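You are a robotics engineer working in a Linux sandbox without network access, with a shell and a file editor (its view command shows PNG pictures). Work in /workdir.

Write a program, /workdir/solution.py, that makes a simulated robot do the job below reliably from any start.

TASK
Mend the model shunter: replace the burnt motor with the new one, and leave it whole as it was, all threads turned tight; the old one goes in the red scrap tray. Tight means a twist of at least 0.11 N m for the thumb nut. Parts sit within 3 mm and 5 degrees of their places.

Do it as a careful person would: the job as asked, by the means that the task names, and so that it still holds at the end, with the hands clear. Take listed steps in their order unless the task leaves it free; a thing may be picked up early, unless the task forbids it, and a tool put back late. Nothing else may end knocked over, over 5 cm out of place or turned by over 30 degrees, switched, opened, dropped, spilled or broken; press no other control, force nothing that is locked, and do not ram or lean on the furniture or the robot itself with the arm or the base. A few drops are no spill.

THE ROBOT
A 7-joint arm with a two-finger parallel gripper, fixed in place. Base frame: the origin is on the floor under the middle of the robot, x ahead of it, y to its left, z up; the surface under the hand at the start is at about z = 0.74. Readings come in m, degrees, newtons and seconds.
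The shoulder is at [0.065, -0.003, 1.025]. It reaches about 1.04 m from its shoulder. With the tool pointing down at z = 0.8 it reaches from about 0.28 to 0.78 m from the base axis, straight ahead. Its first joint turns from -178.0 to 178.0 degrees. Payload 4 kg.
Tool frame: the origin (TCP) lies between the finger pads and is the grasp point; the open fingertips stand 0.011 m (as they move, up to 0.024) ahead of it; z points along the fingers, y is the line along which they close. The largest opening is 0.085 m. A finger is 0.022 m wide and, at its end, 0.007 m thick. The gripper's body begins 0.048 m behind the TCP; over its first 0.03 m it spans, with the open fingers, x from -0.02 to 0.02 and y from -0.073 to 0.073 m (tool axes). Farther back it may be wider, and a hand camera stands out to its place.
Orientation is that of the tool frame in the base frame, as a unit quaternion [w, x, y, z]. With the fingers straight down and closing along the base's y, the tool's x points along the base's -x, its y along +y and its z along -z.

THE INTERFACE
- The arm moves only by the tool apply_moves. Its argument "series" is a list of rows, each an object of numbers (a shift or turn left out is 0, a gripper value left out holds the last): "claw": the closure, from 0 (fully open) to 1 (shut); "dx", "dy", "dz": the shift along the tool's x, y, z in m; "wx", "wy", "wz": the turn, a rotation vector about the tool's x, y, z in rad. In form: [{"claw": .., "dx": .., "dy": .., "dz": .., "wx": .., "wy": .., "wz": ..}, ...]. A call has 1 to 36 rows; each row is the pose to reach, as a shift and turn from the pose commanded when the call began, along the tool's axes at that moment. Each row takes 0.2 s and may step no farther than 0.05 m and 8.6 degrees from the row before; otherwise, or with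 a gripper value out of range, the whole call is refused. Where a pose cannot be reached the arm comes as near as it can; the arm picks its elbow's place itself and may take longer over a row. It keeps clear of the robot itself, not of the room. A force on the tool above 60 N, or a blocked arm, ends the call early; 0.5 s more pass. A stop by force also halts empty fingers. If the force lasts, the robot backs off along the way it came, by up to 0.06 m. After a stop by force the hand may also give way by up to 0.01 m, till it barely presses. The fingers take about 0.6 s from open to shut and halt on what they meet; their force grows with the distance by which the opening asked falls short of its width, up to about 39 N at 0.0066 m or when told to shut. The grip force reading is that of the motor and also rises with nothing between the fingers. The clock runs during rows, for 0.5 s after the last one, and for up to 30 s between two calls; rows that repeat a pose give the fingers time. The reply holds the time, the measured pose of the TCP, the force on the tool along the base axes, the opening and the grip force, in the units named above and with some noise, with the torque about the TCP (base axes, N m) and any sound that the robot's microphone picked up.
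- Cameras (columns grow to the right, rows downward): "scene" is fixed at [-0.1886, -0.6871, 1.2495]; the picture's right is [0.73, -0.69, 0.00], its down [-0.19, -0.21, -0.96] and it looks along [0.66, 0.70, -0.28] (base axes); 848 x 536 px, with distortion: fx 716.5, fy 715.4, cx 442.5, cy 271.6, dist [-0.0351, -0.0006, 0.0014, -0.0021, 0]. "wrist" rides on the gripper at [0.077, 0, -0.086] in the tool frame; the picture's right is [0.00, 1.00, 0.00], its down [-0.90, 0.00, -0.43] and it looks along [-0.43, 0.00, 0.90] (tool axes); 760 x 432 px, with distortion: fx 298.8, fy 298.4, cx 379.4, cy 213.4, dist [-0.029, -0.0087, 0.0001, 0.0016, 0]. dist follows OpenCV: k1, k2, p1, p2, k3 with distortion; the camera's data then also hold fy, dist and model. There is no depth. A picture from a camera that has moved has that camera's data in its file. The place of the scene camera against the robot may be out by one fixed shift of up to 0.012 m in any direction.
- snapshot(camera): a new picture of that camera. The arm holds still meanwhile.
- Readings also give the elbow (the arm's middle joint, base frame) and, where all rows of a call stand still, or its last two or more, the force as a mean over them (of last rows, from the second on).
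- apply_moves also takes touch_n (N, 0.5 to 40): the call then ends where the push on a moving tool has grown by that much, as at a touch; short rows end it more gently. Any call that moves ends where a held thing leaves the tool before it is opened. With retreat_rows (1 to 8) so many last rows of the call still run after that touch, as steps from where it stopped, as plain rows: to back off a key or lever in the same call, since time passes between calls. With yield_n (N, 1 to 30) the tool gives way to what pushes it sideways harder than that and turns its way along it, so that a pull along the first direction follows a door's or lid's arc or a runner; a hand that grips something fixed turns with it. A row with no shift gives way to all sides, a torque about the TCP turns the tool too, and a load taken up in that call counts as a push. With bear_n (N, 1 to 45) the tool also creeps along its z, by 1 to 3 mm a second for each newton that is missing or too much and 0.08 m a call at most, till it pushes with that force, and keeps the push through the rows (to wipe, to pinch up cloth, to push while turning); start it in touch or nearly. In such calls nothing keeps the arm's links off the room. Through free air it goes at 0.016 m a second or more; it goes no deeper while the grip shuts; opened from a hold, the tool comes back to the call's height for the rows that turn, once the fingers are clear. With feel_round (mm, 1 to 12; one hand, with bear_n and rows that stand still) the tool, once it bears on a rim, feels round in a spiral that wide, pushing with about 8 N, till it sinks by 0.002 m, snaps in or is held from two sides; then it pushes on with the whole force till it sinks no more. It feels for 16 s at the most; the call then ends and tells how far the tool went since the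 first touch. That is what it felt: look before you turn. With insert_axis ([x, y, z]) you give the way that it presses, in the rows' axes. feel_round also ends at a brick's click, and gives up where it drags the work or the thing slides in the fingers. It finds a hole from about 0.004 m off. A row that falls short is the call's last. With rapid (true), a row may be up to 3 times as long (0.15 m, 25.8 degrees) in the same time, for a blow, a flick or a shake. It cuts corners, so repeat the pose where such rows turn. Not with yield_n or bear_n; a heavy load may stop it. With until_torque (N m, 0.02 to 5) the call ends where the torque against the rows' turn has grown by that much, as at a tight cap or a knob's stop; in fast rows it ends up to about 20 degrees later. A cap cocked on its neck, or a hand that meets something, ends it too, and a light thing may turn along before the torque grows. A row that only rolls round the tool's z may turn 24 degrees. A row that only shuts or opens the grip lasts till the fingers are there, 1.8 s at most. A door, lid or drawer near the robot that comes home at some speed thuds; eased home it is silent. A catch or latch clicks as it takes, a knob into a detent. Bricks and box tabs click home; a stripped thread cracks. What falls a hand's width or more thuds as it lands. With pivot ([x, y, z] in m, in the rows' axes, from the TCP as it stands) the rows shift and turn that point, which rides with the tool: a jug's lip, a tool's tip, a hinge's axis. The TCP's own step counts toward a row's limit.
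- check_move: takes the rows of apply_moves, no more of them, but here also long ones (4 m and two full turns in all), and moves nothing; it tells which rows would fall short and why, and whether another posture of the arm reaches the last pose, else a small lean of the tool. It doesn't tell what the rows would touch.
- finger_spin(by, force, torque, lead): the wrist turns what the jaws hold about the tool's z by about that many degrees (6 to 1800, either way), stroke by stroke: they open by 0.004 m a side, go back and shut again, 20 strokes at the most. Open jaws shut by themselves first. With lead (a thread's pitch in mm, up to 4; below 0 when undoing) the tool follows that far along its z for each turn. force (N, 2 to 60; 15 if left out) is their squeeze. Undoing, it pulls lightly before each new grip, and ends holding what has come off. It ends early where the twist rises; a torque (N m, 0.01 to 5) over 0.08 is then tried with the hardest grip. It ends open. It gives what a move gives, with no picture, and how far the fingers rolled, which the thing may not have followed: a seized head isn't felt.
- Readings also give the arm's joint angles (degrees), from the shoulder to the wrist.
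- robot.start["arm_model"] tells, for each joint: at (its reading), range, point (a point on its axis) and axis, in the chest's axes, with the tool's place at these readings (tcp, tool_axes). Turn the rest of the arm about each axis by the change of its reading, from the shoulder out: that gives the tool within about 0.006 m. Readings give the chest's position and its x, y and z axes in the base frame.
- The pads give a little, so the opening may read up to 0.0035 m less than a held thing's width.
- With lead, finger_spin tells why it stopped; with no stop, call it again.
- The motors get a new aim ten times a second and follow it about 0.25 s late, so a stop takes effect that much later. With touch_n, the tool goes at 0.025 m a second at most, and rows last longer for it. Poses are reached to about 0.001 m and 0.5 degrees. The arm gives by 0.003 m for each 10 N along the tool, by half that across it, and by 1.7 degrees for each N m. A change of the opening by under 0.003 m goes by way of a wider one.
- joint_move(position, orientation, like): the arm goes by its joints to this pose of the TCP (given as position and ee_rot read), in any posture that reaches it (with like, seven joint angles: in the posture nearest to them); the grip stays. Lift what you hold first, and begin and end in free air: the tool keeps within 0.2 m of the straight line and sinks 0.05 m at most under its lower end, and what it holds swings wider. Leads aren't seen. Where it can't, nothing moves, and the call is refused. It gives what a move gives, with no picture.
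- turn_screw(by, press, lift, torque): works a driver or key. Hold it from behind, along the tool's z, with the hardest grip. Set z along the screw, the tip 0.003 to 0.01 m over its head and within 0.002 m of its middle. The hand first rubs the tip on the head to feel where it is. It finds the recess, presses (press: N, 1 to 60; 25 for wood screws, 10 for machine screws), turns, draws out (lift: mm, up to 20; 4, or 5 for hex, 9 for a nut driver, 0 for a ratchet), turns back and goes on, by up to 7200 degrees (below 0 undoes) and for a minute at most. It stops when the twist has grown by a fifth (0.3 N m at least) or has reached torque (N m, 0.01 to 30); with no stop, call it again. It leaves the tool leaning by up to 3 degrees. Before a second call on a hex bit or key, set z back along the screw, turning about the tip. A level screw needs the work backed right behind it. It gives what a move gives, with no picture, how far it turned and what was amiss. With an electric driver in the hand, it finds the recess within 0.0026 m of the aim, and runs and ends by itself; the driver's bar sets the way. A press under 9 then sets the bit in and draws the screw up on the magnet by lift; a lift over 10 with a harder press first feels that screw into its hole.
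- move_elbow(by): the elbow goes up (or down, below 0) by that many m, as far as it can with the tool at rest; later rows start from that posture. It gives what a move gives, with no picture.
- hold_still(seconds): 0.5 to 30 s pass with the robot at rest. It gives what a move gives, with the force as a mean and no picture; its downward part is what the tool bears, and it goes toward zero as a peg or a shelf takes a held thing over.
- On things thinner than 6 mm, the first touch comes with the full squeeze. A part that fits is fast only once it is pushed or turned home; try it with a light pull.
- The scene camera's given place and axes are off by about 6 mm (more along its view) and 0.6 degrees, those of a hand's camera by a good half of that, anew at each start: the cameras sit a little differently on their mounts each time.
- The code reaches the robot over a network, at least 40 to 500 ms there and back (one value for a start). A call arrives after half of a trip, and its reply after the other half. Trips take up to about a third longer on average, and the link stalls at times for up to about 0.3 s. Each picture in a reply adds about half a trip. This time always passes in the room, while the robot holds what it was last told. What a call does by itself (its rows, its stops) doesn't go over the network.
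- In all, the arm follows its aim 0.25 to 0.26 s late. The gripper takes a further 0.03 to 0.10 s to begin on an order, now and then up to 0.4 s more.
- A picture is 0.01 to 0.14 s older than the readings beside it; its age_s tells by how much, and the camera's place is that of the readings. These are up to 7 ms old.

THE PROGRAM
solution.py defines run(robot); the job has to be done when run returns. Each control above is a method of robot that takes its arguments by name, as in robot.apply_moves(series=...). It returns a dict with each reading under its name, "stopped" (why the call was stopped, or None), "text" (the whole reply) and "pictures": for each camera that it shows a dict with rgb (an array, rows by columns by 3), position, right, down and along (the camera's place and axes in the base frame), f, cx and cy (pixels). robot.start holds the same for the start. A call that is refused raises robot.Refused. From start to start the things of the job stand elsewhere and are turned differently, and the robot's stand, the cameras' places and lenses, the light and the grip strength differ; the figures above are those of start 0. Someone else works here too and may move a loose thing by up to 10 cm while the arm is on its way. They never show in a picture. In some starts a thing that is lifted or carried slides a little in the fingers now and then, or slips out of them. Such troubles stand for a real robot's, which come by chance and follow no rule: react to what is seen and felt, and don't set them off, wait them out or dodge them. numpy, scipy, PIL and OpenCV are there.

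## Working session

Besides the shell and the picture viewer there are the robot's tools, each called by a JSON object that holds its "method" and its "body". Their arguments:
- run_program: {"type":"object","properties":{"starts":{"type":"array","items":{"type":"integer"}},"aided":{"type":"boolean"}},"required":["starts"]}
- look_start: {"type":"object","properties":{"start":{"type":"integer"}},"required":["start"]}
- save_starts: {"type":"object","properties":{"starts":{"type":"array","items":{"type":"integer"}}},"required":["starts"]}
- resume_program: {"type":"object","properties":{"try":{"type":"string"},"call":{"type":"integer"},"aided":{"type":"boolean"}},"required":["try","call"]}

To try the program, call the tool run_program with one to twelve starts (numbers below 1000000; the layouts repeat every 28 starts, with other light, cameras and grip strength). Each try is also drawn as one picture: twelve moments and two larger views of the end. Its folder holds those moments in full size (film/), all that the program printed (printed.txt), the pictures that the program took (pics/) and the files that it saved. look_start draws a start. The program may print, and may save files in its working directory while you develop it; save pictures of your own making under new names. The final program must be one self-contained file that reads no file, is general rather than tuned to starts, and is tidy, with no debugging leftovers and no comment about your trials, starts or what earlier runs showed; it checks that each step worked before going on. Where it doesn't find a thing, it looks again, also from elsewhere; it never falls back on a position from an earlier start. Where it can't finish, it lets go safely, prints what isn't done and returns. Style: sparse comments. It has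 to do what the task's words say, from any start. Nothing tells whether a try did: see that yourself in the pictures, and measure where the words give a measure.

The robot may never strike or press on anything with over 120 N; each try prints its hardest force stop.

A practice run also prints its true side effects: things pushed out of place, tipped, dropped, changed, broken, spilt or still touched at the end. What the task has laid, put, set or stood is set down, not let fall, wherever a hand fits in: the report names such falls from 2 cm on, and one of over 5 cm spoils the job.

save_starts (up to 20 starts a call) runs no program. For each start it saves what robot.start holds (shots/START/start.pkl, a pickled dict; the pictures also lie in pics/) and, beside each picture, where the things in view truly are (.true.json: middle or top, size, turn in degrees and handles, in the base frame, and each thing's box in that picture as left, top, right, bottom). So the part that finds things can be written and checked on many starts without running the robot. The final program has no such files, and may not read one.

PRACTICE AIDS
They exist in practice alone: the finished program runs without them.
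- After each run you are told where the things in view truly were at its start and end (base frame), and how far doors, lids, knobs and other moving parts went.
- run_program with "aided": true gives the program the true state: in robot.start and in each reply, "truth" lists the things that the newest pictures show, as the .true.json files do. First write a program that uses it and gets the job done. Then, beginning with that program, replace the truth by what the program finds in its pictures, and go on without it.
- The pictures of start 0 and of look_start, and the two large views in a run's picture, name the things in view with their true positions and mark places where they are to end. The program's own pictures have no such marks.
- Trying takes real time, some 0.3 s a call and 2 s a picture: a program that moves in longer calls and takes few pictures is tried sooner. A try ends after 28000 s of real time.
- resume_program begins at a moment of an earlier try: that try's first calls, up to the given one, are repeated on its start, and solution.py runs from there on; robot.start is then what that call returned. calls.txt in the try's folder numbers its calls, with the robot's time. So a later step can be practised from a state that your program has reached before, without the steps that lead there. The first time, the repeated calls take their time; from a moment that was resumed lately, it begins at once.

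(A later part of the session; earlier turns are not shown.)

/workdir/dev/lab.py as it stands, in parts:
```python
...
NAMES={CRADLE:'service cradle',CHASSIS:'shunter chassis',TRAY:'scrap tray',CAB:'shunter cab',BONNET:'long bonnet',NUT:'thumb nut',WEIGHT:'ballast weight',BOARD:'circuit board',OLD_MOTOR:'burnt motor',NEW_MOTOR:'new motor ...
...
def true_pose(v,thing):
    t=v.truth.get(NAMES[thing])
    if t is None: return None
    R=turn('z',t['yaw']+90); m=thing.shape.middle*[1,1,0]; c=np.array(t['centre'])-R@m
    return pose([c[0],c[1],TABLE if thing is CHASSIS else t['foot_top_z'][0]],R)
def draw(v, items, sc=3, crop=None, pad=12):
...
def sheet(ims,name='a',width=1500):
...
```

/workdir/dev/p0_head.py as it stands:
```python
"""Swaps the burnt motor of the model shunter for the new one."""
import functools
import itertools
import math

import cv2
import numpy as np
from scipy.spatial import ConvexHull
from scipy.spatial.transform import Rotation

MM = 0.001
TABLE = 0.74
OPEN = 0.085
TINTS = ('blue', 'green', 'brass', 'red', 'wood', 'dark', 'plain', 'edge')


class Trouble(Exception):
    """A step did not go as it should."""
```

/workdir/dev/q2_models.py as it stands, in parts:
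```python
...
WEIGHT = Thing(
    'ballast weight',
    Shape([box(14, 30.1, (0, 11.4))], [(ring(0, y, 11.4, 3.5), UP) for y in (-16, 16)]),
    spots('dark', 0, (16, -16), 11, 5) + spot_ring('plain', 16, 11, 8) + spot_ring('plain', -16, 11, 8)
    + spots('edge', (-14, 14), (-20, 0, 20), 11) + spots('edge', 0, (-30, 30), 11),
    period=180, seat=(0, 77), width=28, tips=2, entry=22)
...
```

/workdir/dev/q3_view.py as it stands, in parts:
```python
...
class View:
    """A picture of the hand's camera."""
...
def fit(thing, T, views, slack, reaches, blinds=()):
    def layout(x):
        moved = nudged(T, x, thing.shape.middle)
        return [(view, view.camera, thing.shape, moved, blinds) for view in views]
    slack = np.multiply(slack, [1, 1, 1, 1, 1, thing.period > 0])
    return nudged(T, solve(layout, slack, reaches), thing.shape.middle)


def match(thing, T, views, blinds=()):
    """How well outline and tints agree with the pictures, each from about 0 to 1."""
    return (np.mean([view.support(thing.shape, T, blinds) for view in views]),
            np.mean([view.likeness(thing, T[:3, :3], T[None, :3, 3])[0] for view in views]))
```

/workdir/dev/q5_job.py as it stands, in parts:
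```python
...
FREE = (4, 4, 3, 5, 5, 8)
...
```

```bash
cd /workdir/dev; cat q5_job.py
```

```text
# ---------------------------------------------------------------- the job

FLAT = (4, 4, 0, 0, 0, 5)
FREE = (4, 4, 3, 5, 5, 8)
SURVEY = [(0.55, y, 1.02, 90) for y in (0.0, 0.22, -0.22, 0.44, -0.44)] + [(0.45, y, 1.08, 100 * y) for y in (0.0, 0.3, -0.3)]
THREAD = 6 * MM
PITCH = 1 * MM
TIGHT = 0.16


def belief(thing, T, views, blinds):
    """Above 0 where the pictures bear out this pose."""
    edges, tints = match(thing, T, views, blinds)
    return min(edges + tints / 2 - 0.7, edges - 0.3, tints - 0.15)


def over(thing, T, point, margin=0.0):
    """Whether the point lies over the thing's footprint."""
    local = apply(inverse(T), point)[:2]
    return bool((local > thing.low[:2] - margin).all() and (local < thing.high[:2] + margin).all())


def gap(a, A, b, B):
    """The room between the footprints of two things."""
    def beyond(thing, T, points):
        local = apply(inverse(T), points)[:, :2]
        return max((local.min(0) - thing.high[:2]).max(), (thing.low[:2] - local.max(0)).max())
    return max(beyond(a, A, apply(B, b.shape.corners)), beyond(b, B, apply(A, a.shape.corners)))


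def facing_like(thing, T, model):
    """T turned by the thing's symmetry to head as nearly as it can like the model pose."""
    by = wrap(heading(model) - heading(T))
    return T @ pose(R=turn('z', thing.period * round(by / thing.period) if thing.period else by))


def squared(part, grip):
    """The part's pose in the hand once the pads have centred and squared it."""
    R = Rotation.align_vectors([[0, np.sign(grip[1, 0]), 0]], [grip[:3, 0]])[0].as_matrix() @ grip[:3, :3]
    point = vec(0, 0, part.tips)
    return pose(apply(grip, point) * [1, 0, 1] - R @ point, R)


class Job:
    def __init__(self, robot):
        self.robot, self.arm = robot, Arm(robot)
        self.mount = inverse(self.arm.tool) @ camera_pose(robot.start['pictures']['wrist'])
        self.at = {}
        self.held, self.grip = None, None
        self.surveys = []
        self.nut_tight = True

    # ------------------------------------------------------------ looking

    def look(self):
        self.arm.rest()
        picture = self.robot.snapshot(camera='wrist')['pictures']['wrist']
        if self.held:
            self.at[self.held] = self.arm.tool @ self.grip
        return View(picture, self.arm.tool, self.mount, self.arm.width)

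    def look_twice(self, tool, spread=0.035):
        """Two pictures, from either side of the pose."""
        stops = [self.arm.reachable(tool @ pose((0, side * spread, 0))) for side in (-1, 1)]
        views = []
        for stop in sorted(stops, key=lambda T: apart(T, self.arm.tool)[0]):
            self.travel(stop)
            views.append(self.look())
        return views

    def blinds(self, thing):
        return [(other.shape, T) for other, T in self.at.items() if other is not thing]

    def aboard(self, T):
        return CHASSIS in self.at and T[2, 3] > TABLE + 0.03 and over(CHASSIS, self.at[CHASSIS], T[:3, 3], 0.01)

    def seat(self, part):
        return self.at[CHASSIS] @ part.seat

    def refine(self, thing, T, views, reaches=(8, 5, 3, 2)):
        """The pose near T that the pictures show, and the belief in it."""
        blinds = [] if thing is CRADLE and CRADLE not in self.at else self.blinds(thing)
        if thing.width:
            T = fit(thing, T, views, FREE, reaches, blinds)
            if tilt(T) < 4:
                floor = TABLE if abs(T[2, 3] - TABLE) < 2.5 * MM else T[2, 3]
                T = fit(thing, standing(*T[:2, 3], heading(T), floor), views, FLAT, (3, 2), blinds)
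        else:
            T = fit(thing, T, views, FLAT, reaches, blinds)
        return T, belief(thing, T, views, blinds)

    def search(self, thing, views, around, radius):
        """The thing's pose near this point, or None."""
        guesses = [T for view in views for T in view.candidates(thing, vec(*around[:2], TABLE), radius, 5)]
        if thing.width:
            middle = self.at[CHASSIS][:3, 3] + vec(0, 0, thing.seat[2, 3])
            guesses = [T for T in guesses if not over(CHASSIS, self.at[CHASSIS], T[:3, 3])]
            if thing is not NEW_MOTOR or self.place(OLD_MOTOR) != 'seat':
                guesses += [T for T in views[0].candidates(thing, middle, 0.11, 4) if self.aboard(T)]
        found = [self.refine(thing, T, views, (12, 8, 5, 3, 2)) for T in guesses]
        found = [(T, trust) for T, trust in found if trust > 0 and self.possible(thing, T)]
        return max(found, key=lambda pair: pair[1])[0] if found else None

    def possible(self, thing, T):
        twin = {OLD_MOTOR: NEW_MOTOR, NEW_MOTOR: OLD_MOTOR}.get(thing)
        if twin in self.at and apart(T, self.at[twin])[0] < 0.015:
            return False
        return -4 * MM < apply(T, thing.shape.corners)[:, 2].min() - TABLE < (0.11 if self.aboard(T) else 0.02)

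    def hunt(self, thing):
        """Looks for the thing from high up, starting where it was last."""
        last = self.at.pop(thing, None)
        for x, y, z, towards in sorted(SURVEY, key=lambda s: (s[3] != 90, 0 if last is None else abs(s[1] - last[1, 3]))):
            views = self.look_twice(hand_down(x, y, z, towards), 0.045)
            self.surveys.append(views)
            T = self.search(thing, views, (x, y), 0.42)
            if T is not None:
                return T if last is None else facing_like(thing, T, last)
        if last is not None:
            self.at[thing] = last
        raise Trouble(f'the {thing.name} is not to be found')

    def move_shunter(self, thing, T):
        """Takes note that the cradle or the chassis stands at T, with all that it carries."""
        motion = T @ inverse(self.at[thing])
        for other in [o for o, P in self.at.items() if o in (thing, CHASSIS) or (o is not self.held and self.aboard(P))]:
            self.at[other] = motion @ self.at[other]

    def follow_shunter(self, views):
        """Brings the shunter's place up to date; tells whether it still stood about where it was."""
        last = self.at[CRADLE]
        T, trust = self.refine(CRADLE, last, views)
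        if trust <= 0:
            T = self.hunt(CRADLE)
            self.at[CRADLE] = last
        self.move_shunter(CRADLE, T)
        if trust > 0:
            self.move_shunter(CHASSIS, fit(CHASSIS, self.at[CHASSIS], views, FLAT, (4, 3, 2), self.blinds(CHASSIS)))
        return trust > 0 and apart(T, last)[0] < 0.01

    def inspect(self, thing):
        """Looks at the thing from close by, and for it elsewhere if it has gone."""
        for _ in range(6):
            if thing not in self.at:
                self.at[thing] = self.hunt(thing)
            views = self.look_twice(self.viewpoint(thing))
            if self.aboard(self.at[thing]) and not self.follow_shunter(views):
                continue
            last = self.at[thing]
            T, trust = self.refine(thing, last, views)
            if self.place(thing) == 'seat':
                seated = self.seat(thing)
                near = fit(thing, seated, views, FLAT, (3, 2), self.blinds(thing))
                doubt = belief(thing, near, views, self.blinds(thing))
                if doubt > max(0, trust - 0.05) or (thing is OLD_MOTOR and doubt > -0.3):
                    T, trust = seated if thing is OLD_MOTOR else near, 1
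            if trust <= 0:
                T = self.search(thing, views, last[:3, 3], 0.14)
            self.at[thing] = self.hunt(thing) if T is None else facing_like(thing, T, last)
            if T is not None and apart(self.at[thing], last)[0] < 0.02 and apart(self.at[thing], last)[1] < 40:
                return
        raise Trouble(f'the {thing.name} is not seen clearly')

    def place(self, part):
        """Where the part was last seen to be."""
        T = self.at.get(part)
        if T is None or not part.width:
            return 'unknown'
        distance, angle = apart(facing_like(part, T, self.seat(part)), self.seat(part))
        if distance < 2.2 * MM and angle < 3:
            return 'seat'
        if TRAY in self.at and all(over(TRAY, self.at[TRAY], p, -3 * MM) for p in apply(T, part.shape.corners)):
            return 'tray'
        clear = gap(part, T, CRADLE, self.at[CRADLE]) > 0.01
        return 'table' if clear and tilt(T) < 4 and T[2, 3] < TABLE + 0.01 else 'astray'

    def calibrate(self):
        """Finds the shunter, and from several sides of it how the camera sits on the hand."""
        self.at.clear()
        cradle = self.hunt(CRADLE)
        ways = [cradle, cradle @ pose(R=turn('z', 180))]
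        cradle = max(ways, key=lambda T: sum(match(part, T @ part.seat, self.surveys[-1])[1] for part in (CAB, BONNET)))
        self.at = {CRADLE: cradle, CHASSIS: cradle, CAB: cradle @ CAB.seat, BONNET: cradle @ BONNET.seat}
        views, middle = [], apply(cradle, (0, 0, 0.06))
        for twist, lean in ((90, 0), (90, -20), (145, -20), (0, 0), (-90, -20), (-90, 0)):
            tool = hand_down(*middle, self.arm.bearing(cradle) + twist) @ pose(R=turn('y', lean)) @ pose((-0.02, 0, -0.145))
            self.travel(self.arm.reachable(tool))
            views.append(self.look())

        def arrange(x):
            chassis = nudged(cradle, x[6:12])
            return nudged(self.mount, x[:6]), {CRADLE: nudged(chassis, x[12:]), CHASSIS: chassis,
                                               CAB: chassis @ CAB.seat, BONNET: chassis @ BONNET.seat}

        def layout(x):
            mount, at = arrange(x)
            return [(view, view.tool @ mount, thing.shape, T, [(o.shape, P) for o, P in at.items() if o is not thing])
                    for view in views for thing, T in at.items()]

        slack = [4, 4, 4, 0.5, 0.5, 0.5, *FLAT, 0.5, 0.5, 0, 0, 0, 0.3]
        mount, self.at = arrange(solve(layout, slack, (16, 12, 8, 6, 4, 3, 2, 2)))
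        for view in views:
            view.camera = view.tool @ mount
        if min(match(thing, self.at[thing], [view], self.blinds(thing))[0] for view in views for thing in (CRADLE, BONNET)) < 0.3:
            return False
        self.mount = mount
        for view in itertools.chain(*self.surveys):
            view.camera = view.tool @ mount
        self.at.update({part: self.seat(part) for part in (NUT, WEIGHT, BOARD, OLD_MOTOR)})
        return True

    # ------------------------------------------------------------ moving about

    def skyline(self):
        """A height that clears all things."""
        tops = [apply(T, thing.shape.corners)[:, 2].max() for thing, T in self.at.items() if thing is not self.held]
        return max(tops, default=TABLE + 0.14) + 0.01

    def raised(self, tool):
        """The pose, lifted so that the fingers and what they hold clear all things."""
        lowest = tool[2, 3] - 0.028
        if self.held:
            lowest = min(lowest, apply(tool @ self.grip, self.held.shape.corners)[:, 2].min())
        return self.arm.reachable(shifted(tool, z=max(0, self.skyline() - lowest)))

    def travel(self, tool):
        """Goes up, across and, if need be, down to the pose."""
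        if not self.held and (self.arm.width < OPEN - 0.003 or not self.arm.upright):
            self.arm.go(self.raised(self.arm.tool))
            if not self.arm.upright:
                self.arm.go(self.arm.reachable(shifted(self.arm.tool, z=max(0, 0.96 - self.arm.tool[2, 3]))))
                self.arm.straighten(self.arm.tool)
        self.arm.go(self.raised(self.arm.tool), self.raised(tool), tool, width=None if self.held else OPEN)

    def get_ready(self):
        """Brings the elbow up and the wrist round, high over the table."""
        self.arm.go(shifted(self.arm.tool, z=max(0, 1.08 - self.arm.tool[2, 3])), width=OPEN)
        for x, z in ((0.48, 1.08), (0.38, 1.13), (0.48, 1.08), (0.32, 1.2), (0.48, 1.08)):
            self.arm.straighten(hand_down(x, 0, z, 90))
            if self.arm.upright and abs(self.arm.twist(self.arm.tool) - 90) < 10:
                return
        raise Trouble('the arm finds no working posture')

    def grip_pose(self, part, T):
        """Where the hand takes the part, with the camera at the part's rear unless that is awkward."""
        def awkward(tool):
            camera = apply(tool, (0.09, 0, -0.08))
            behind = (camera - self.at[CRADLE][:3, 3]) @ (turn('z', 90 * round(self.arm.bearing(self.at[CRADLE]) / 90)))[:, 0]
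            return 2 * (abs(self.arm.twist(tool)) > 150) + (behind > 0.14) + (camera[2] < TABLE + 0.09)
        ways = [self.arm.reachable(T @ hand_down(0, 0, part.tips + tip_ahead(part.width), side)) for side in (90, -90)]
        tool = min(ways, key=awkward)
        reach = part.width / 2 + 0.016
        tips = apply(tool, box(0.011, reach, (0, tip_ahead(part.width))))
        return shifted(tool, z=max(0, TABLE + 0.7 * MM - tips[:, 2].min()))

    def tray_pose(self):
        """The hand over the tray, leaning outwards with the camera on the far side."""
        tray = self.at[TRAY]
        return self.arm.reachable(hand_down(*tray[:2, 3], TABLE + 0.036, self.arm.bearing(tray)) @ pose((-0.014, 0, 0)), 15)

    def viewpoint(self, thing):
        if thing is TRAY or self.place(thing) == 'tray':
            return self.raised(shifted(self.tray_pose() @ pose((-0.06, 0, 0)), z=0.13))
        tool = self.grip_pose(thing, self.at[thing])
        return self.raised(hand_down(*tool[:2, 3], tool[2, 3] + 0.06, heading(tool)))

    # ------------------------------------------------------------ taking

    def reach_for(self, part):
        """Lowers the open fingers round the part."""
        T = self.at[part]
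        tool = self.grip_pose(part, T)
        above = tool @ pose((0, 0, part.tips - part.high[2] - 0.008))
        self.travel(self.raised(above))
        self.arm.go(above, width=min(OPEN, part.width + 0.018))
        if self.arm.feel(tool, 4, 4 * MM):
            raise Trouble(f'the fingers met something at the {part.name}')
        view = self.look()
        seen = T if part is OLD_MOTOR and self.aboard(T) else fit(part, T, [view], FLAT, (8, 5, 3, 2), self.blinds(part))
        if belief(part, seen, [view], self.blinds(part)) < (-0.3 if seen is T else -0.1) or apart(seen, T)[0] > 4 * MM:
            raise Trouble(f'the {part.name} has moved')
        self.at[part] = seen
        self.arm.settle(self.grip_pose(part, seen), 0.4 * MM)

    def close_on(self, part, squeeze=OPEN):
        self.arm.grip(max(0.0, part.width - squeeze))
        if abs(self.arm.width - part.width) > 4 * MM:
            raise Trouble(f'the fingers do not hold the {part.name}')

    def take(self, part):
        T = self.at[part]
        guided = self.aboard(T)
        self.reach_for(part)
        if part is NUT and apart(T, self.seat(NUT))[0] < THREAD + 2 * MM:
            self.unscrew()
        else:
            self.close_on(part)
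            self.held, self.grip = part, squared(part, inverse(self.arm.tool) @ self.at[part])
        self.draw_out(part.entry + 0.006 if guided else 0.012, 14 if part is CAB else 6)

    def draw_out(self, height, force):
        """Lifts the held part off its guides, or leaves it there if it sticks."""
        part, start = self.held, self.arm.tool
        stuck = self.arm.feel(shifted(start, z=height), force)
        if stuck and self.holding():
            stuck = self.arm.feel(shifted(self.arm.tool, z=height), force, yield_n=2)
        if not self.holding():
            raise Trouble(f'the {part.name} slipped out')
        if stuck:
            self.arm.feel(start, force)
            self.let_go()
            raise Trouble(f'the {part.name} is stuck')

    def holding(self):
        if self.held and self.arm.width < self.held.width - 5 * MM:
            self.held = None
        return self.held is not None

    def check_hold(self):
        """Measures how the part sits in the hand, and objects if it has slid."""
        part, view = self.held, self.look()
        if not self.holding():
            raise Trouble(f'the {part.name} slipped out')
        expected = view.tool @ self.grip
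        loose = fit(part, expected, [view], (1, 3, 3, 6, 0, 1), (12, 8, 5, 3, 2))
        step = inverse(expected) @ loose
        if abs(step[2, 3]) > 2 * MM or tilt(step) > 2.5 or belief(part, loose, [view], []) < -0.1:
            self.grip = inverse(view.tool) @ loose
            raise Trouble(f'the {part.name} slid in the fingers')
        self.grip = inverse(view.tool) @ fit(part, expected, [view], (1, 3, 0, 0, 0, 1), (8, 5, 3, 2))
        return view

    # ------------------------------------------------------------ putting

    def let_go(self):
        part, self.held = self.held, None
        self.at[part] = self.arm.tool @ self.grip
        self.arm.grip(min(OPEN, part.width + 0.018))

    def back_off(self):
        """Draws the open fingers up and away."""
        self.arm.feel(self.arm.tool @ pose((0, 0, -0.012)), 6, 4 * MM)
        self.arm.go(self.raised(self.arm.tool))

    def set_down(self, tool, floor):
        """Lowers the held part under this pose till it touches a surface at about this height."""
        part = self.held
        tool = shifted(tool, z=floor - apply(tool @ self.grip, part.shape.corners)[:, 2].min())
        self.arm.go(shifted(tool, z=0.03))
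        early = self.arm.feel(shifted(tool, z=5 * MM), 2.5, 5 * MM)
        if not early:
            self.arm.feel(shifted(tool, z=-0.012), 2.5, 1.5 * MM)
        if not self.holding():
            raise Trouble(f'the {part.name} slipped out')
        self.let_go()
        self.at[part] = standing(*self.at[part][:2, 3], heading(self.at[part]), floor)
        self.back_off()

    def free_spot(self, part):
        """A bare place on the table near the part's seat, with room for the hand."""
        def room(T):
            return min(gap(part, T, thing, P) - (0.06 if max(part.high[2], thing.high[2]) > 0.05 else 0.04)
                       for thing, P in self.at.items() if thing is not part and not self.aboard(P))

        def bare(T):
            points = apply(T, np.mgrid[-1:1:7j, -1:1:9j, 0:1].reshape(3, -1).T * (part.high + 0.025))
            shown = [np.minimum(view.tint(TINTS.index('plain'), points), -view.tint(TINTS.index('edge'), points))
                     for view in itertools.chain(*self.surveys)]
            return (np.max(shown, axis=0) > 0).all()

        seat = self.seat(part)
        apron = vec(0, 0, 0) if part.high[2] < 0.05 else apply(self.at[CRADLE], (0, 0.3 if part is CAB else 0.15, 0)) - seat[:3, 3] - vec(0.22, 0, 0)
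        places = [standing(x, y, heading(seat)) for x in np.arange(0.34, 0.64, 0.01) for y in np.arange(-0.4, 0.48, 0.01)
                  if 0.36 < math.hypot(x, y) < 0.68]
        for T in sorted(places, key=lambda T: np.linalg.norm((T[:3, 3] - seat[:3, 3] - apron)[:2])):
            if room(T) > 0 and bare(T):
                return T
        raise Trouble(f'there is no room for the {part.name}')

    def park(self):
        tool = self.free_spot(self.held) @ inverse(self.grip)
        self.travel(self.raised(tool))
        try:
            self.check_hold()
        except Trouble:
            if not self.held:
                raise
        self.set_down(tool, TABLE)

    def scrap(self):
        for _ in range(4):
            self.travel(self.viewpoint(TRAY))
            T, trust = self.refine(TRAY, self.at[TRAY], [self.look()], (16, 10, 6, 3, 2))
            self.at[TRAY] = T if trust > 0 else self.hunt(TRAY)
            if trust > 0:
                self.travel(self.raised(self.tray_pose()))
                return self.set_down(self.tray_pose(), TABLE + 4 * MM)
        raise Trouble('the scrap tray is not seen clearly')

    def install(self):
        part = self.held
        seat = facing_like(part, self.seat(part), self.seat(part))
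        self.travel(self.raised(seat @ pose((0, 3 * MM * (part is CAB), 0)) @ inverse(self.grip)))
        view = self.check_hold()
        cradle, trust = self.refine(CRADLE, self.at[CRADLE], [view])
        if trust < -0.2 or apart(cradle, self.at[CRADLE])[0] > 1.5 * MM:
            raise Trouble('the shunter has moved')
        tool = seat @ inverse(self.grip)
        depth = THREAD if part is NUT else 0.0
        for aside in (0, 1, -1, 2, -2):
            aim = seat @ pose((0, aside * MM, 0)) @ inverse(self.grip)
            if self.arm.feel(shifted(aim, z=part.entry + 3 * MM), 4, 4 * MM):
                break
            self.arm.settle(shifted(aim, z=part.entry + 3 * MM))
            self.arm.feel(shifted(self.arm.tool, z=depth - part.entry - 7 * MM), 4, 1.5 * MM)
            if self.holding() and (self.arm.tool[2, 3] - tool[2, 3] > depth + MM or part is CAB):
                self.arm.call([{}] * 10, bear_n=14 if part is CAB else 5, yield_n=1.5)
            if not self.holding():
                raise Trouble(f'the {part.name} slipped out')
            if self.arm.tool[2, 3] - tool[2, 3] < depth + 1.2 * MM:
                if part is NUT:
                    self.screw_down()
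                else:
                    self.let_go()
                self.at[part] = seat
                return self.back_off()
            self.arm.feel(shifted(self.arm.tool, z=tool[2, 3] + part.entry + 3 * MM - self.arm.tool[2, 3]), 6)
        raise Trouble(f'the {part.name} does not go in')

    # ------------------------------------------------------------ the thumb nut

    def regrip_nut(self, twist, height, squeeze):
        """Takes the nut anew, with the wrist at this twist and the nut this high over its seat."""
        self.held = None
        self.arm.grip(NUT.width + 0.012)
        self.arm.roll(30 * round((twist - self.arm.twist(self.arm.tool)) / 30))
        nut = standing(*self.at[NUT][:2, 3], heading(self.arm.tool) - 90, self.seat(NUT)[2, 3] + height)
        self.arm.settle(nut @ hand_down(0, 0, NUT.tips + tip_ahead(NUT.width), 90), 0.5 * MM)
        self.close_on(NUT, squeeze)
        self.at[NUT] = nut
        return squared(NUT, inverse(self.arm.tool) @ nut)

    def unscrew(self):
        self.nut_tight = False
        height = max(0.0, self.at[NUT][2, 3] - self.seat(NUT)[2, 3])
        for stroke in range(22):
            grip = self.regrip_nut(-90, min(height, THREAD), OPEN)
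            start, late = self.arm.tool, height > THREAD - 0.8 * PITCH
            height += PITCH / 360 * self.arm.roll(180, PITCH / 2 + 2 * MM * late, until_torque=0.15 if late and stroke else 0.4)
            if late and not self.arm.feel(shifted(self.arm.tool, z=8 * MM), 3) and self.arm.tool[2, 3] > start[2, 3] + 6 * MM:
                self.held, self.grip = NUT, grip
                return
        raise Trouble('the thumb nut does not come off')

    def screw_down(self):
        self.at[NUT], self.held = self.arm.tool @ self.grip, None
        height = THREAD
        self.close_on(NUT, 2.5 * MM)
        for stroke in range(22):
            if stroke:
                self.regrip_nut(90, max(height, 0), 2.5 * MM)
            height += PITCH / 360 * self.arm.roll(-180, -PITCH / 2 - MM * (stroke < 2), until_torque=0.08)
            if self.arm.stopped:
                break
        for _ in range(4):
            self.regrip_nut(90, 0, OPEN)
            self.arm.rest()
            slack = self.arm.torque[2]
            self.arm.roll(-60, pace=1.7, until_torque=TIGHT)
            if self.arm.stopped:
                self.arm.rest()
                self.nut_tight = self.arm.torque[2] - slack > 0.12
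                break
        self.arm.grip(NUT.width + 0.012)

    # ------------------------------------------------------------ the whole

    def bring(self, part, goal):
        """Moves the part to its seat, the table or the tray, and sees that it is there."""
        snag = 'it does not stay there'
        for _ in range(10):
            try:
                self.inspect(part)
                place = self.place(part)
                if place == goal and (part is not NUT or goal != 'seat' or self.nut_tight):
                    return
                if goal == 'seat' and self.unseen:
                    pass
                self.take(part)
                if goal == 'tray':
                    self.scrap()
                elif goal == 'table' or place == 'astray':
                    self.park()
                else:
                    self.install()
            except Trouble as trouble:
                snag = trouble
                self.recover()
        raise Trouble(f'the {part.name} did not get to the {goal} ({snag})')

    unseen = False

    def recover(self):
        """Ends with an empty hand, clear of everything."""
        try:
            if self.holding():
                self.park()
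        except Trouble:
            if self.holding():
                raise
        self.arm.grip(min(OPEN, max(self.arm.width + 0.012, 0.04)))
        self.back_off()

    def mend(self):
        self.get_ready()
        if not any(self.calibrate() for _ in range(3)):
            raise Trouble('the shunter is not seen clearly')
        for thing in (TRAY, NEW_MOTOR):
            self.at[thing] = self.hunt(thing)
        for part in (CAB, BONNET, NUT, WEIGHT, BOARD):
            self.bring(part, 'table')
        self.bring(OLD_MOTOR, 'tray')
        for part in (NEW_MOTOR, BOARD, WEIGHT, NUT, BONNET, CAB):
            self.follow_shunter(self.look_twice(self.raised(self.grip_pose(part, self.seat(part)) @ pose((0, 0, -0.06))))) if part is NEW_MOTOR else None
            self.bring(part, 'seat')
        self.travel(hand_down(0.5, 0, 1.02, 90))


def run(robot):
    job = Job(robot)
    try:
        job.mend()
        print('The shunter is mended.')
    except (Trouble, robot.Refused) as trouble:
        print(f'Not done: {trouble}.')
```

```bash
cd /workdir/dev; cat dbg.py lab.py
```

```text
# ---- development logging only
import pickle as _pk, sys as _sys, time as _tm
np.set_printoptions(precision=2, suppress=True, linewidth=200)
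_N={CRADLE:'service cradle',CHASSIS:'shunter chassis',TRAY:'scrap tray',CAB:'shunter cab',BONNET:'long bonnet',NUT:'thumb nut',WEIGHT:'ballast weight',BOARD:'circuit board',OLD_MOTOR:'burnt motor',NEW_MOTOR:'new motor'}
_log=open('log.txt','w',buffering=1); _S=dict(n=0,t=0,truth={},calls=0,brief=[])
def _p(*a): print(f"{_S['t']:6.1f} #{_S['calls']}",*a,file=_log)
def _b(*a): _p('**',*a); _S['brief'].append(f"{_S['t']:.0f} "+' '.join(map(str,a)))
def _who(): 
    f=_sys._getframe(2); o=[]
    while f and len(o)<3:
        n=f.f_code.co_name
        if not n.startswith(('_','<')) and n not in('call','follow','note'): o.append(n)
        f=f.f_back
    return '<'.join(o)
_note=Arm.note
def _n(self,r):
    _note(self,r); _S['t']=r['time']; _S['calls']+=1
    extra=[x[:110] for x in r['text'].split('\n') if x.split(':')[0] not in ("stopped","joints allow a turn about the tool's z of",'time','position','ee_rot','force','mean force','ft_torque','grip_width','gripper_force','joint angles','elbow','chest position','chest axes','truth')] if _S['calls']>1 else []
    _p(_who(),np.round(self.tool[:3,3]*1000,1).tolist(),f'h{heading(self.tool):.1f} t{180-tilt(self.tool):.1f}','F',self.force.tolist(),'T',self.torque.tolist(),f"w{self.width*1000:.1f} g{r['gripper_force']} j3={self.joints[2]:.0f} j7={self.joints[6]:.0f}",(self.stopped or '')[:70],*extra)
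    h=r.get('heard')
    if h and 'nothing' not in str(h): _b('heard',h)
Arm.note=_n
def _true(thing):
    t=_S['truth'].get(_N[thing])
    if t is None: return None
    R=turn('z',t['yaw']+90); c=np.array(t['centre'])-R@(thing.shape.middle*[1,1,0])
    return pose([c[0],c[1],TABLE if thing is CHASSIS else t['foot_top_z'][0]],R),t['tilt']
def _d(thing,T):
    s=f"{thing.name} {np.round(T[:3,3]*1000,1).tolist()} h{heading(T):.1f} t{tilt(T):.1f}"; tr=_true(thing)
    if tr: s+=f" ERR {np.round((T-tr[0])[:3,3]*1000,1).tolist()} {wrap(heading(T)-heading(tr[0]),thing.period or 1e-9):.1f} truetilt {tr[1]}"
    return s
class _Rob:
    def __init__(s,r): s._r=r
    def __getattr__(s,k): return getattr(s._r,k)
    def snapshot(s,**k):
        g=s._r.snapshot(**k); _S['calls']+=1; _S['pic']=g; _S['truth']={t['name']:t for t in g.get('truth',[])}; return g
_look=Job.look
def _l(self):
    v=_look(self); _S['n']+=1; v.n=_S['n']; p=dict(_S['pic']['pictures']['wrist']); p['rgb']=cv2.imencode('.png',p['rgb'],[cv2.IMWRITE_PNG_COMPRESSION,1])[1]
    _pk.dump(dict(pic=p,tool=v.tool,mount=self.mount,width=self.arm.width,truth=_S['truth'],at={t.name:T for t,T in self.at.items()},held=self.held and self.held.name,grip=self.grip,who=_who()),open(f"v{v.n:03d}.pkl",'wb'))
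    _p('LOOK',v.n,_who()); return v
Job.look=_l
_match=match
def match(thing,T,views,blinds=()):
    r=_match(thing,T,views,blinds); w=_who()
    if 'search' not in w or r[0]+r[1]/2>0.6: _p('   match',w,[getattr(v,'n',0) for v in views],_d(thing,T),np.array(r))
    return r
def _wrap(name,after=None):
    f=getattr(Job,name)
    def _w(self,*a,**k):
        _p('>>',name,*[getattr(x,'name',x) for x in a if isinstance(x,(Thing,str))])
        try: r=f(self,*a,**k)
        except Trouble as e:
            if not getattr(e,'told',0): e.told=1; _b('TROUBLE in',name,e)
            raise
        if after: after(self,r,*a)
        return r
    setattr(Job,name,_w)
_wrap('inspect',lambda s,r,t:_p('SEEN',s.place(t),_d(t,s.at[t]),'|',_d(CHASSIS,s.at[CHASSIS]),'| off seat',(inverse(s.seat(t))@s.at[t])[:3,3]/MM))
_wrap('hunt',lambda s,r,t:(_b if CHASSIS in s.at and NEW_MOTOR in s.at else _p)('HUNTED',_d(t,r)))
_wrap('calibrate',lambda s,r:(_p if r else _b)('CAL',r,s.mount[:3,3]/MM,rotvec(s.mount[:3,:3]),_d(CHASSIS,s.at[CHASSIS])))
_wrap('check_hold',lambda s,r:_p('HOLD',s.grip[:3,3]/MM,rotvec(s.grip[:3,:3]@hand_down(0,0,0,90)[:3,:3]),_d(s.held,r.tool@s.grip)))
for _k in 'take install park scrap unscrew screw_down recover bring get_ready reach_for draw_out set_down'.split(): _wrap(_k)
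_run=run
def run(robot):
    t=_tm.time()
    try: _run(_Rob(robot))
    finally: print('\n'.join(x[:150] for x in _S['brief'][:14])); print('time',_S['t'],'real',round(_tm.time()-t),'looks',_S['n'])
import pickle, glob, os, sys, time, json
D='/workdir/dev/'
for f in ('p0_head.py','q1_geom.py','q2_models.py','q3_view.py'): exec(open(D+f).read())
np.set_printoptions(precision=2, suppress=True, linewidth=170)
NAMES={CRADLE:'service cradle',CHASSIS:'shunter chassis',TRAY:'scrap tray',CAB:'shunter cab',BONNET:'long bonnet',NUT:'thumb nut',WEIGHT:'ballast weight',BOARD:'circuit board',OLD_MOTOR:'burnt motor',NEW_MOTOR:'new motor'}
def tool_of(d): q=d['ee_rot']; return pose(d['position'], Rotation.from_quat(q[1:]+q[:1]).as_matrix())
def load11(run,name,M=None):
    d=pickle.load(open(f'/workdir/runs/{run}/snap_{name}.pkl','rb')); p=d['pictures']['wrist']; tool=tool_of(d)
    v=View(p,tool,inverse(tool)@camera_pose(p)@(np.eye(4) if M is None else M),d['grip_width']); v.truth={t['name']:t for t in d.get('truth',[])}; v.name=name
    return v
def true_pose(v,thing):
    t=v.truth.get(NAMES[thing])
    if t is None: return None
    R=turn('z',t['yaw']+90); m=thing.shape.middle*[1,1,0]; c=np.array(t['centre'])-R@m
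    return pose([c[0],c[1],TABLE if thing is CHASSIS else t['foot_top_z'][0]],R)
def draw(v, items, sc=3, crop=None, pad=12):
    im=cv2.resize(v.rgb[:,:,::-1].clip(0,255).astype(np.uint8),None,fx=sc,fy=sc,interpolation=cv2.INTER_CUBIC)
    allp=[]
    for k,(s,T) in enumerate(items):
        ids,px,n,L=v.outline(s,T,[o for j,o in enumerate(items) if j!=k]); allp.append(px)
        for p in px: cv2.circle(im,tuple(int(round(c*16)) for c in (p+0.5)*sc-0.5),12,[(0,255,0),(255,0,255),(0,255,255),(255,255,0)][k%4],-1,cv2.LINE_AA,4)
    if crop is None:
        p=np.vstack(allp); crop=[*np.maximum(p.min(0)-pad,0).astype(int),*(p.max(0)+pad).astype(int)]
    return im[int(crop[1]*sc):int(crop[3]*sc),int(crop[0]*sc):int(crop[2]*sc)][::-1,::-1]
def sheet(ims,name='a',width=1500):
    rows=[];cur=[];w=0
    for im in ims:
        if cur and w+im.shape[1]>width: rows.append(cur);cur=[];w=0
        cur.append(im);w+=im.shape[1]
    rows.append(cur)
    H=sum(max(i.shape[0] for i in r) for r in rows); W=max(sum(i.shape[1] for i in r) for r in rows)
    out=np.zeros((H,W,3),np.uint8);y=0
    for r in rows:
        x=0
        for i in r: out[y:y+i.shape[0],x:x+i.shape[1]]=i;x+=i.shape[1]
        y+=max(i.shape[0] for i in r)
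    cv2.imwrite(f'/workdir/v/{name}.png',out)
```

```bash
cd /workdir/runs; ls; tail -n 26 012_start15/log.txt | cut -c1-230; ls 012_start15 | head -20; nproc; free -g | head -2
```

```text
003_start1
004_start1
005_start1
006_start1
007_start1
008_start1
009_start1
010_start1
011_start0
011_start3
011_start7
012_start0
012_start13
012_start15
012_start25
012_start3
012_start7
1183.2 #786 go<settle<regrip_nut [654.9, 46.0, 854.5] h91.0 t0.3 F [0.0, -0.7, -0.4] T [0.02, 0.0, -0.03] w38.0 g0.1 j3=-8 j7=83 
1184.3 #787 grip<close_on<regrip_nut [654.9, 45.5, 854.6] h91.1 t0.3 F [0.8, 0.16, -0.16] T [0.05, -0.03, 0.01] w25.3 g7.8 j3=-8 j7=83 
1188.0 #788 roll<screw_down<install [655.1, 46.2, 854.8] h-89.2 t0.3 F [0.4, 1.4, 0.0] T [0.05, -0.03, -0.01] w25.3 g7.9 j3=35 j7=-75 
1189.1 #789 grip<regrip_nut<screw_down [655.5, 46.3, 855.7] h-89.0 t0.3 F [-0.26, 0.18, -0.63] T [0.0, 0.01, 0.0] w38.1 g0.1 j3=35 j7=-74 
1192.8 #790 roll<regrip_nut<screw_down [655.3, 46.1, 855.0] h91.3 t0.2 F [0.0, 1.1, -0.2] T [0.02, 0.0, 0.02] w37.4 g0.1 j3=-8 j7=82 
1193.7 #791 go<settle<regrip_nut [655.2, 45.8, 855.9] h91.0 t0.2 F [0.3, 0.6, 0.9] T [0.01, 0.03, 0.01] w38.0 g0.1 j3=-8 j7=82 
1194.5 #792 go<settle<regrip_nut [655.1, 45.8, 854.9] h91.5 t0.1 F [0.6, 0.4, -0.6] T [0.01, 0.02, 0.02] w37.5 g0.0 j3=-8 j7=83 
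1196.0 #793 grip<close_on<regrip_nut [655.2, 45.4, 854.5] h91.5 t0.5 F [1.19, 0.58, 0.05] T [0.0, 0.0, 0.0] w25.4 g8.3 j3=-9 j7=83 
1199.7 #794 roll<screw_down<install [655.1, 46.3, 854.0] h-88.5 t0.5 F [0.1, 3.3, -0.7] T [0.07, -0.01, -0.06] w25.4 g7.9 j3=36 j7=-74 
1200.8 #795 grip<regrip_nut<screw_down [655.0, 44.7, 854.0] h-88.5 t0.5 F [-0.37, 0.51, -0.09] T [0.01, -0.03, -0.07] w38.2 g0.1 j3=36 j7=-73 
1204.7 #796 roll<regrip_nut<screw_down [654.6, 46.0, 854.1] h91.6 t0.4 F [-1.1, -0.3, 0.0] T [-0.01, -0.01, 0.01] w38.0 g0.0 j3=-8 j7=83 
1205.5 #797 go<settle<regrip_nut [655.3, 44.5, 854.9] h91.5 t0.4 F [0.6, -0.6, 0.5] T [0.0, -0.04, 0.01] w38.2 g0.2 j3=-8 j7=83 
1206.5 #798 go<settle<regrip_nut [655.7, 45.9, 855.0] h91.5 t0.2 F [0.1, -0.4, -0.3] T [-0.01, -0.01, 0.01] w37.6 g0.0 j3=-8 j7=83 
1207.4 #799 go<settle<regrip_nut [655.3, 45.9, 853.7] h91.5 t0.2 F [-0.5, -0.8, -0.6] T [0.01, 0.02, -0.01] w37.6 g0.2 j3=-8 j7=83 
1208.2 #800 go<settle<regrip_nut [654.9, 45.9, 854.7] h91.9 t0.5 F [-0.3, -0.5, 0.4] T [0.02, 0.0, -0.02] w37.9 g0.1 j3=-8 j7=84 
1209.4 #801 grip<close_on<regrip_nut [655.1, 45.9, 854.8] h91.9 t0.5 F [0.32, -0.04, 0.23] T [0.0, 0.02, 0.0] w25.3 g8.1 j3=-8 j7=84 
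1213.1 #802 roll<screw_down<install [654.8, 45.8, 854.2] h-88.2 t0.2 F [0.8, 1.8, 0.0] T [0.02, -0.01, -0.04] w25.3 g8.1 j3=35 j7=-74 
1214.2 #803 grip<regrip_nut<screw_down [654.9, 45.7, 854.3] h-88.1 t0.3 F [-0.19, 0.19, -0.25] T [0.04, -0.02, 0.03] w38.2 g0.1 j3=35 j7=-74 
1217.9 #804 roll<regrip_nut<screw_down [654.8, 44.9, 852.9] h92.3 t0.4 F [-0.5, 0.0, -0.2] T [-0.04, 0.0, -0.02] w37.6 g0.1 j3=-8 j7=84 
1218.8 #805 go<settle<regrip_nut [654.9, 45.3, 854.6] h91.9 t0.1 F [0.4, -0.3, 0.5] T [-0.01, 0.02, 0.01] w37.6 g0.0 j3=-7 j7=84 
1219.7 #806 go<settle<regrip_nut [655.9, 46.2, 854.3] h91.9 t0.1 F [-0.5, -0.6, 0.2] T [-0.01, 0.02, 0.04] w37.9 g0.1 j3=-7 j7=84 
1220.5 #807 go<settle<regrip_nut [654.9, 45.2, 854.2] h92.5 t0.1 F [0.4, 0.1, -0.3] T [0.03, 0.03, -0.03] w37.9 g0.1 j3=-7 j7=84 
1221.5 #808 go<settle<regrip_nut [654.9, 45.7, 854.1] h92.4 t0.4 F [0.6, 0.2, -0.4] T [-0.01, 0.03, -0.02] w37.9 g0.0 j3=-8 j7=84 
1222.5 #809 grip<close_on<regrip_nut [655.0, 45.7, 854.1] h92.4 t0.4 F [0.03, 0.38, -0.18] T [0.0, -0.04, -0.05] w25.3 g7.8 j3=-8 j7=84 
1223.7 #810 roll<screw_down<install [655.0, 46.1, 853.7] h82.8 t0.5 F [-0.4, 0.4, 0.0] T [-0.03, -0.03, -0.03] w25.3 g11.1 j3=-6 j7=76 stopped in row 3: the torque grew by the amount asked; the commanded p stopped in row 3: the to
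1224.7 #811 grip<regrip_nut<screw_down [655.0, 46.1, 853.8] h82.8 t0.5 F [-0.42, -0.04, 0.2] T [-0.02, -0.02, 0.02] w37.3 g0.0 j3=-6 j7=76 
calls.txt
film
film.png
log.txt
pics
printed.txt
solution.py
v001.pkl
v002.pkl
v003.pkl
v004.pkl
v005.pkl
v006.pkl
v007.pkl
v008.pkl
v009.pkl
v010.pkl
v011.pkl
v012.pkl
v013.pkl
2
               total        used        free      shared  buff/cache   available
Mem:               3           0           3           0           0           3
```

```bash
cd /workdir/runs; for s in 0 3 7 13 15 25; do echo == $s; grep -c . 012_start$s/log.txt; grep '\*\*' 012_start$s/log.txt | cut -c1-120 | head -12; done
```

```text
== 0
746
 112.9 #76 ** heard pop
 119.0 #79 ** TROUBLE in check_hold the cab slid in the fingers
 162.2 #104 ** HUNTED cab [439.3, 309.4, 740.0] h0.6 t0.0 ERR [-1.7, -1.0, 0.0] 0.6 truetilt 0
 388.9 #247 ** TROUBLE in check_hold the thumb nut slid in the fingers
 727.6 #529 ** TROUBLE in bring the ballast weight did not get to the table (it does not stay there)
== 3
1037
 192.7 #94 ** heard pop
 483.4 #255 ** TROUBLE in check_hold the thumb nut slid in the fingers
 755.1 #421 ** TROUBLE in check_hold the new motor slid in the fingers
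 817.1 #454 ** TROUBLE in check_hold the new motor slid in the fingers
 869.3 #487 ** TROUBLE in check_hold the new motor slid in the fingers
 921.4 #520 ** TROUBLE in check_hold the new motor slid in the fingers
 926.9 #523 ** TROUBLE in check_hold the new motor slid in the fingers
 973.2 #553 ** TROUBLE in check_hold the new motor slid in the fingers
1024.2 #586 ** TROUBLE in check_hold the new motor slid in the fingers
1066.3 #613 ** TROUBLE in check_hold the new motor slid in the fingers
1071.7 #616 ** TROUBLE in check_hold the new motor slid in the fingers
1119.2 #646 ** TROUBLE in check_hold the new motor slid in the fingers
== 7
1366
 127.5 #82 ** heard pop
 360.8 #243 ** TROUBLE in check_hold the thumb nut slid in the fingers
 633.6 #463 ** TROUBLE in check_hold the new motor slid in the fingers
 673.5 #496 ** TROUBLE in check_hold the new motor slid in the fingers
 677.8 #499 ** TROUBLE in check_hold the new motor slid in the fingers
 712.6 #529 ** TROUBLE in check_hold the new motor slid in the fingers
 751.9 #562 ** TROUBLE in check_hold the new motor slid in the fingers
 791.4 #595 ** TROUBLE in check_hold the new motor slid in the fingers
1209.9 #949 ** TROUBLE in bring the ballast weight did not get to the seat (it does not stay there)
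== 13
1144
 185.4 #93 ** heard pop
 479.9 #258 ** TROUBLE in check_hold the thumb nut slid in the fingers
 866.3 #503 ** TROUBLE in check_hold the new motor slid in the fingers
 912.0 #532 ** TROUBLE in check_hold the new motor slid in the fingers
1003.4 #592 ** TROUBLE in check_hold the new motor slid in the fingers
1054.1 #625 ** TROUBLE in check_hold the new motor slid in the fingers
1104.7 #658 ** TROUBLE in check_hold the new motor slid in the fingers
1155.2 #691 ** TROUBLE in check_hold the new motor slid in the fingers
1206.7 #724 ** TROUBLE in check_hold the new motor slid in the fingers
1257.3 #757 ** TROUBLE in check_hold the new motor slid in the fingers
1308.0 #790 ** TROUBLE in check_hold the new motor slid in the fingers
1328.2 #802 ** TROUBLE in bring the new motor did not get to the seat (the new motor slid in the fingers)
== 15
1123
 165.8 #94 ** heard pop
 415.4 #251 ** TROUBLE in check_hold the thumb nut slid in the fingers
 459.0 #284 ** TROUBLE in check_hold the ballast weight slid in the fingers
 626.2 #397 ** TROUBLE in check_hold the new motor slid in the fingers
 684.3 #434 ** TROUBLE in check_hold the new motor slid in the fingers
 729.1 #467 ** TROUBLE in check_hold the new motor slid in the fingers
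 773.6 #500 ** TROUBLE in check_hold the new motor slid in the fingers
 783.0 #505 ** TROUBLE in set_down the new motor slipped out
 821.9 #535 ** TROUBLE in check_hold the new motor slid in the fingers
 828.0 #538 ** TROUBLE in check_hold the new motor slid in the fingers
 865.9 #567 ** TROUBLE in check_hold the new motor slid in the fingers
== 25
985
 119.7 #75 ** heard pop
 354.6 #238 ** TROUBLE in check_hold the thumb nut slid in the fingers
 583.3 #410 ** TROUBLE in check_hold the new motor slid in the fingers
 621.6 #443 ** TROUBLE in check_hold the new motor slid in the fingers
 659.9 #476 ** TROUBLE in check_hold the new motor slid in the fingers
 664.2 #479 ** TROUBLE in check_hold the new motor slid in the fingers
 698.6 #509 ** TROUBLE in check_hold the new motor slid in the fingers
 737.0 #542 ** TROUBLE in check_hold the new motor slid in the fingers
 775.3 #575 ** TROUBLE in check_hold the new motor slid in the fingers
 779.6 #578 ** TROUBLE in check_hold the new motor slid in the fingers
 813.9 #608 ** TROUBLE in check_hold the new motor slid in the fingers
 852.4 #641 ** TROUBLE in check_hold the new motor slid in the fingers
```

```bash
cd /workdir/dev; cat >> lab.py <<'EOF'
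THINGS={t.name:t for t in NAMES}
def load(run,n):
    d=pickle.load(open(f'/workdir/runs/{run}/v{n:03d}.pkl','rb')); p=dict(d['pic']); p['rgb']=cv2.imdecode(p['rgb'],cv2.IMREAD_UNCHANGED)
    v=View(p,d['tool'],d['mount'],d['width']); v.truth=d['truth']; v.n=n; v.who=d['who']; v.at={THINGS[k]:T for k,T in d['at'].items()}; v.held=THINGS.get(d['held']); v.grip=d['grip']; v.run=run
    return v
def log(run): return open(f'/workdir/runs/{run}/log.txt').read().split('\n')
def blinds(v,thing): return [(o.shape,T) for o,T in v.at.items() if o is not thing]
EOF
cd ../runs; grep -E 'match|SEEN|LOOK' 012_start0/log.txt | grep -E 'weight' | cut -c1-210 | head -14;  grep -E 'match|SEEN|LOOK' 012_start7/log.txt | grep -E 'weight' | cut -c1-210 | tail -5; python3 - <<'EOF'
import pickle
d=pickle.load(open('/workdir/runs/012_start0/v040.pkl','rb')); print(d['truth'].get('ballast weight'))
EOF
```

```text
 411.6 #266    match belief<refine<inspect [39, 40] ballast weight [656.3, 129.9, 817.3] h-0.1 t0.0 ERR [0.3, -0.1, 0.3] -0.1 truetilt 0 [0.73 0.65]
 411.6 #266    match belief<inspect<bring [39, 40] ballast weight [656.3, 129.8, 817.0] h-0.1 t0.0 ERR [0.3, -0.2, 0.0] -0.1 truetilt 0 [0.73 0.65]
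 411.6 #266 SEEN seat ballast weight [656.3, 129.8, 817.0] h-0.1 t0.0 ERR [0.3, -0.2, 0.0] -0.1 truetilt 0 | chassis [655.5, 129.9, 740.0] h-0.2 t0.0 ERR [-0.5, -0.1, 0.0] -0.2 truetilt 0 | off seat [ 0.81 -0.1
 418.0 #271    match belief<reach_for<take [41] ballast weight [656.3, 129.8, 817.0] h-0.2 t0.0 ERR [0.3, -0.2, 0.0] -0.2 truetilt 0 [0.89 0.65]
 431.4 #280    match belief<check_hold<park [42] ballast weight [549.4, -99.8, 851.1] h0.1 t0.7 ERR [0.4, 0.2, 0.1] 0.1 truetilt 0 [0.79 0.72]
 447.0 #293    match belief<refine<inspect [43, 44] ballast weight [549.1, -98.3, 739.5] h0.1 t5.4 ERR [-1.9, -0.3, -0.5] 0.1 truetilt 0 [0.68 0.89]
 447.0 #293 SEEN astray ballast weight [549.1, -98.3, 739.5] h0.1 t5.4 ERR [-1.9, -0.3, -0.5] 0.1 truetilt 0 | chassis [655.5, 129.9, 740.0] h-0.2 t0.0 ERR [-0.5, -0.1, 0.0] -0.2 truetilt 0 | off seat [-105.76 
 452.8 #298    match belief<reach_for<take [45] ballast weight [549.7, -98.2, 739.4] h-1.0 t5.4 ERR [-1.3, -0.2, -0.6] -1.0 truetilt 0 [0.69 0.94]
 464.0 #307    match belief<check_hold<park [46] ballast weight [550.6, -101.6, 848.0] h-0.8 t0.5 ERR [-0.4, -0.6, 1.0] -0.8 truetilt 5 [0.79 0.88]
 478.7 #320    match belief<refine<inspect [47, 48] ballast weight [548.9, -101.3, 739.7] h0.2 t5.2 ERR [0.9, -0.3, -0.3] 0.2 truetilt 0 [0.66 0.9 ]
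 478.7 #320 SEEN astray ballast weight [548.9, -101.3, 739.7] h0.2 t5.2 ERR [0.9, -0.3, -0.3] 0.2 truetilt 0 | chassis [655.5, 129.9, 740.0] h-0.2 t0.0 ERR [-0.5, -0.1, 0.0] -0.2 truetilt 0 | off seat [-105.94 
 484.8 #325    match belief<reach_for<take [49] ballast weight [549.2, -101.1, 739.7] h0.8 t5.2 ERR [1.2, -0.1, -0.3] 0.8 truetilt 0 [0.64 0.92]
 495.9 #334    match belief<check_hold<park [50] ballast weight [550.3, -100.4, 849.8] h0.2 t0.2 ERR [0.3, -0.4, 0.8] 0.2 truetilt 5 [0.74 0.79]
 510.7 #347    match belief<refine<inspect [51, 52] ballast weight [550.1, -100.0, 739.0] h0.5 t5.1 ERR [1.1, -0.0, -1.0] 0.5 truetilt 0 [0.67 0.88]
1170.3 #916    match belief<check_hold<park [139] ballast weight [570.7, -100.1, 849.8] h0.9 t0.4 ERR [0.7, -0.1, 0.8] -0.1 truetilt 5 [0.75 0.69]
1184.8 #929    match belief<refine<inspect [140, 141] ballast weight [571.4, -100.3, 738.2] h0.3 t5.8 ERR [1.4, -0.3, -1.8] 0.3 truetilt 0 [0.72 0.9 ]
1184.8 #929 SEEN astray ballast weight [571.4, -100.3, 738.2] h0.3 t5.8 ERR [1.4, -0.3, -1.8] 0.3 truetilt 0 | chassis [705.7, 79.6, 740.0] h0.2 t0.0 ERR [0.7, -0.4, 0.0] 0.2 truetilt 0 | off seat [-134.94 -179
1191.0 #934    match belief<reach_for<take [142] ballast weight [571.3, -101.0, 738.2] h0.8 t5.8 ERR [1.3, -1.0, -1.8] 0.8 truetilt 0 [0.68 0.94]
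1201.0 #943    match belief<check_hold<park [143] ballast weight [570.1, -99.0, 850.1] h0.7 t0.5 ERR [0.1, 0.0, 0.1] 0.7 truetilt 5 [0.75 0.75]
{'name': 'ballast weight', 'centre': [0.656, 0.13, 0.823], 'size': [0.06, 0.028, 0.011], 'yaw': -90.0, 'tilt': 0, 'foot_top_z': [0.817, 0.828]}
```

```bash
cd /workdir/dev; cat > t3.py <<'EOF'
exec(open('lab.py').read())
FLAT = (4, 4, 0, 0, 0, 5); FREE = (4, 4, 3, 5, 5, 8)
vs=[load('012_start0',n) for n in (43,44)]
T0=vs[0].at[WEIGHT]
Tf=fit(WEIGHT,T0,vs,FREE,(8,5,3,2)); Tl=fit(WEIGHT,T0,vs,FLAT,(8,5,3,2))
print(match(WEIGHT,Tf,vs),match(WEIGHT,Tl,vs), Tl[:3,3], true_pose(vs[0],WEIGHT)[:3,3])
ims=[draw(v,[(WEIGHT.shape,T)],5) for T in (Tf,Tl) for v in vs]
sheet(ims)
EOF
python3 t3.py
```

```text
(np.float64(0.6806644038666216), np.float64(0.8858959434493896)) (np.float64(0.5924288669445518), np.float64(0.8733223388271947)) [ 0.55 -0.1   0.74] [ 0.55 -0.1   0.74]
```

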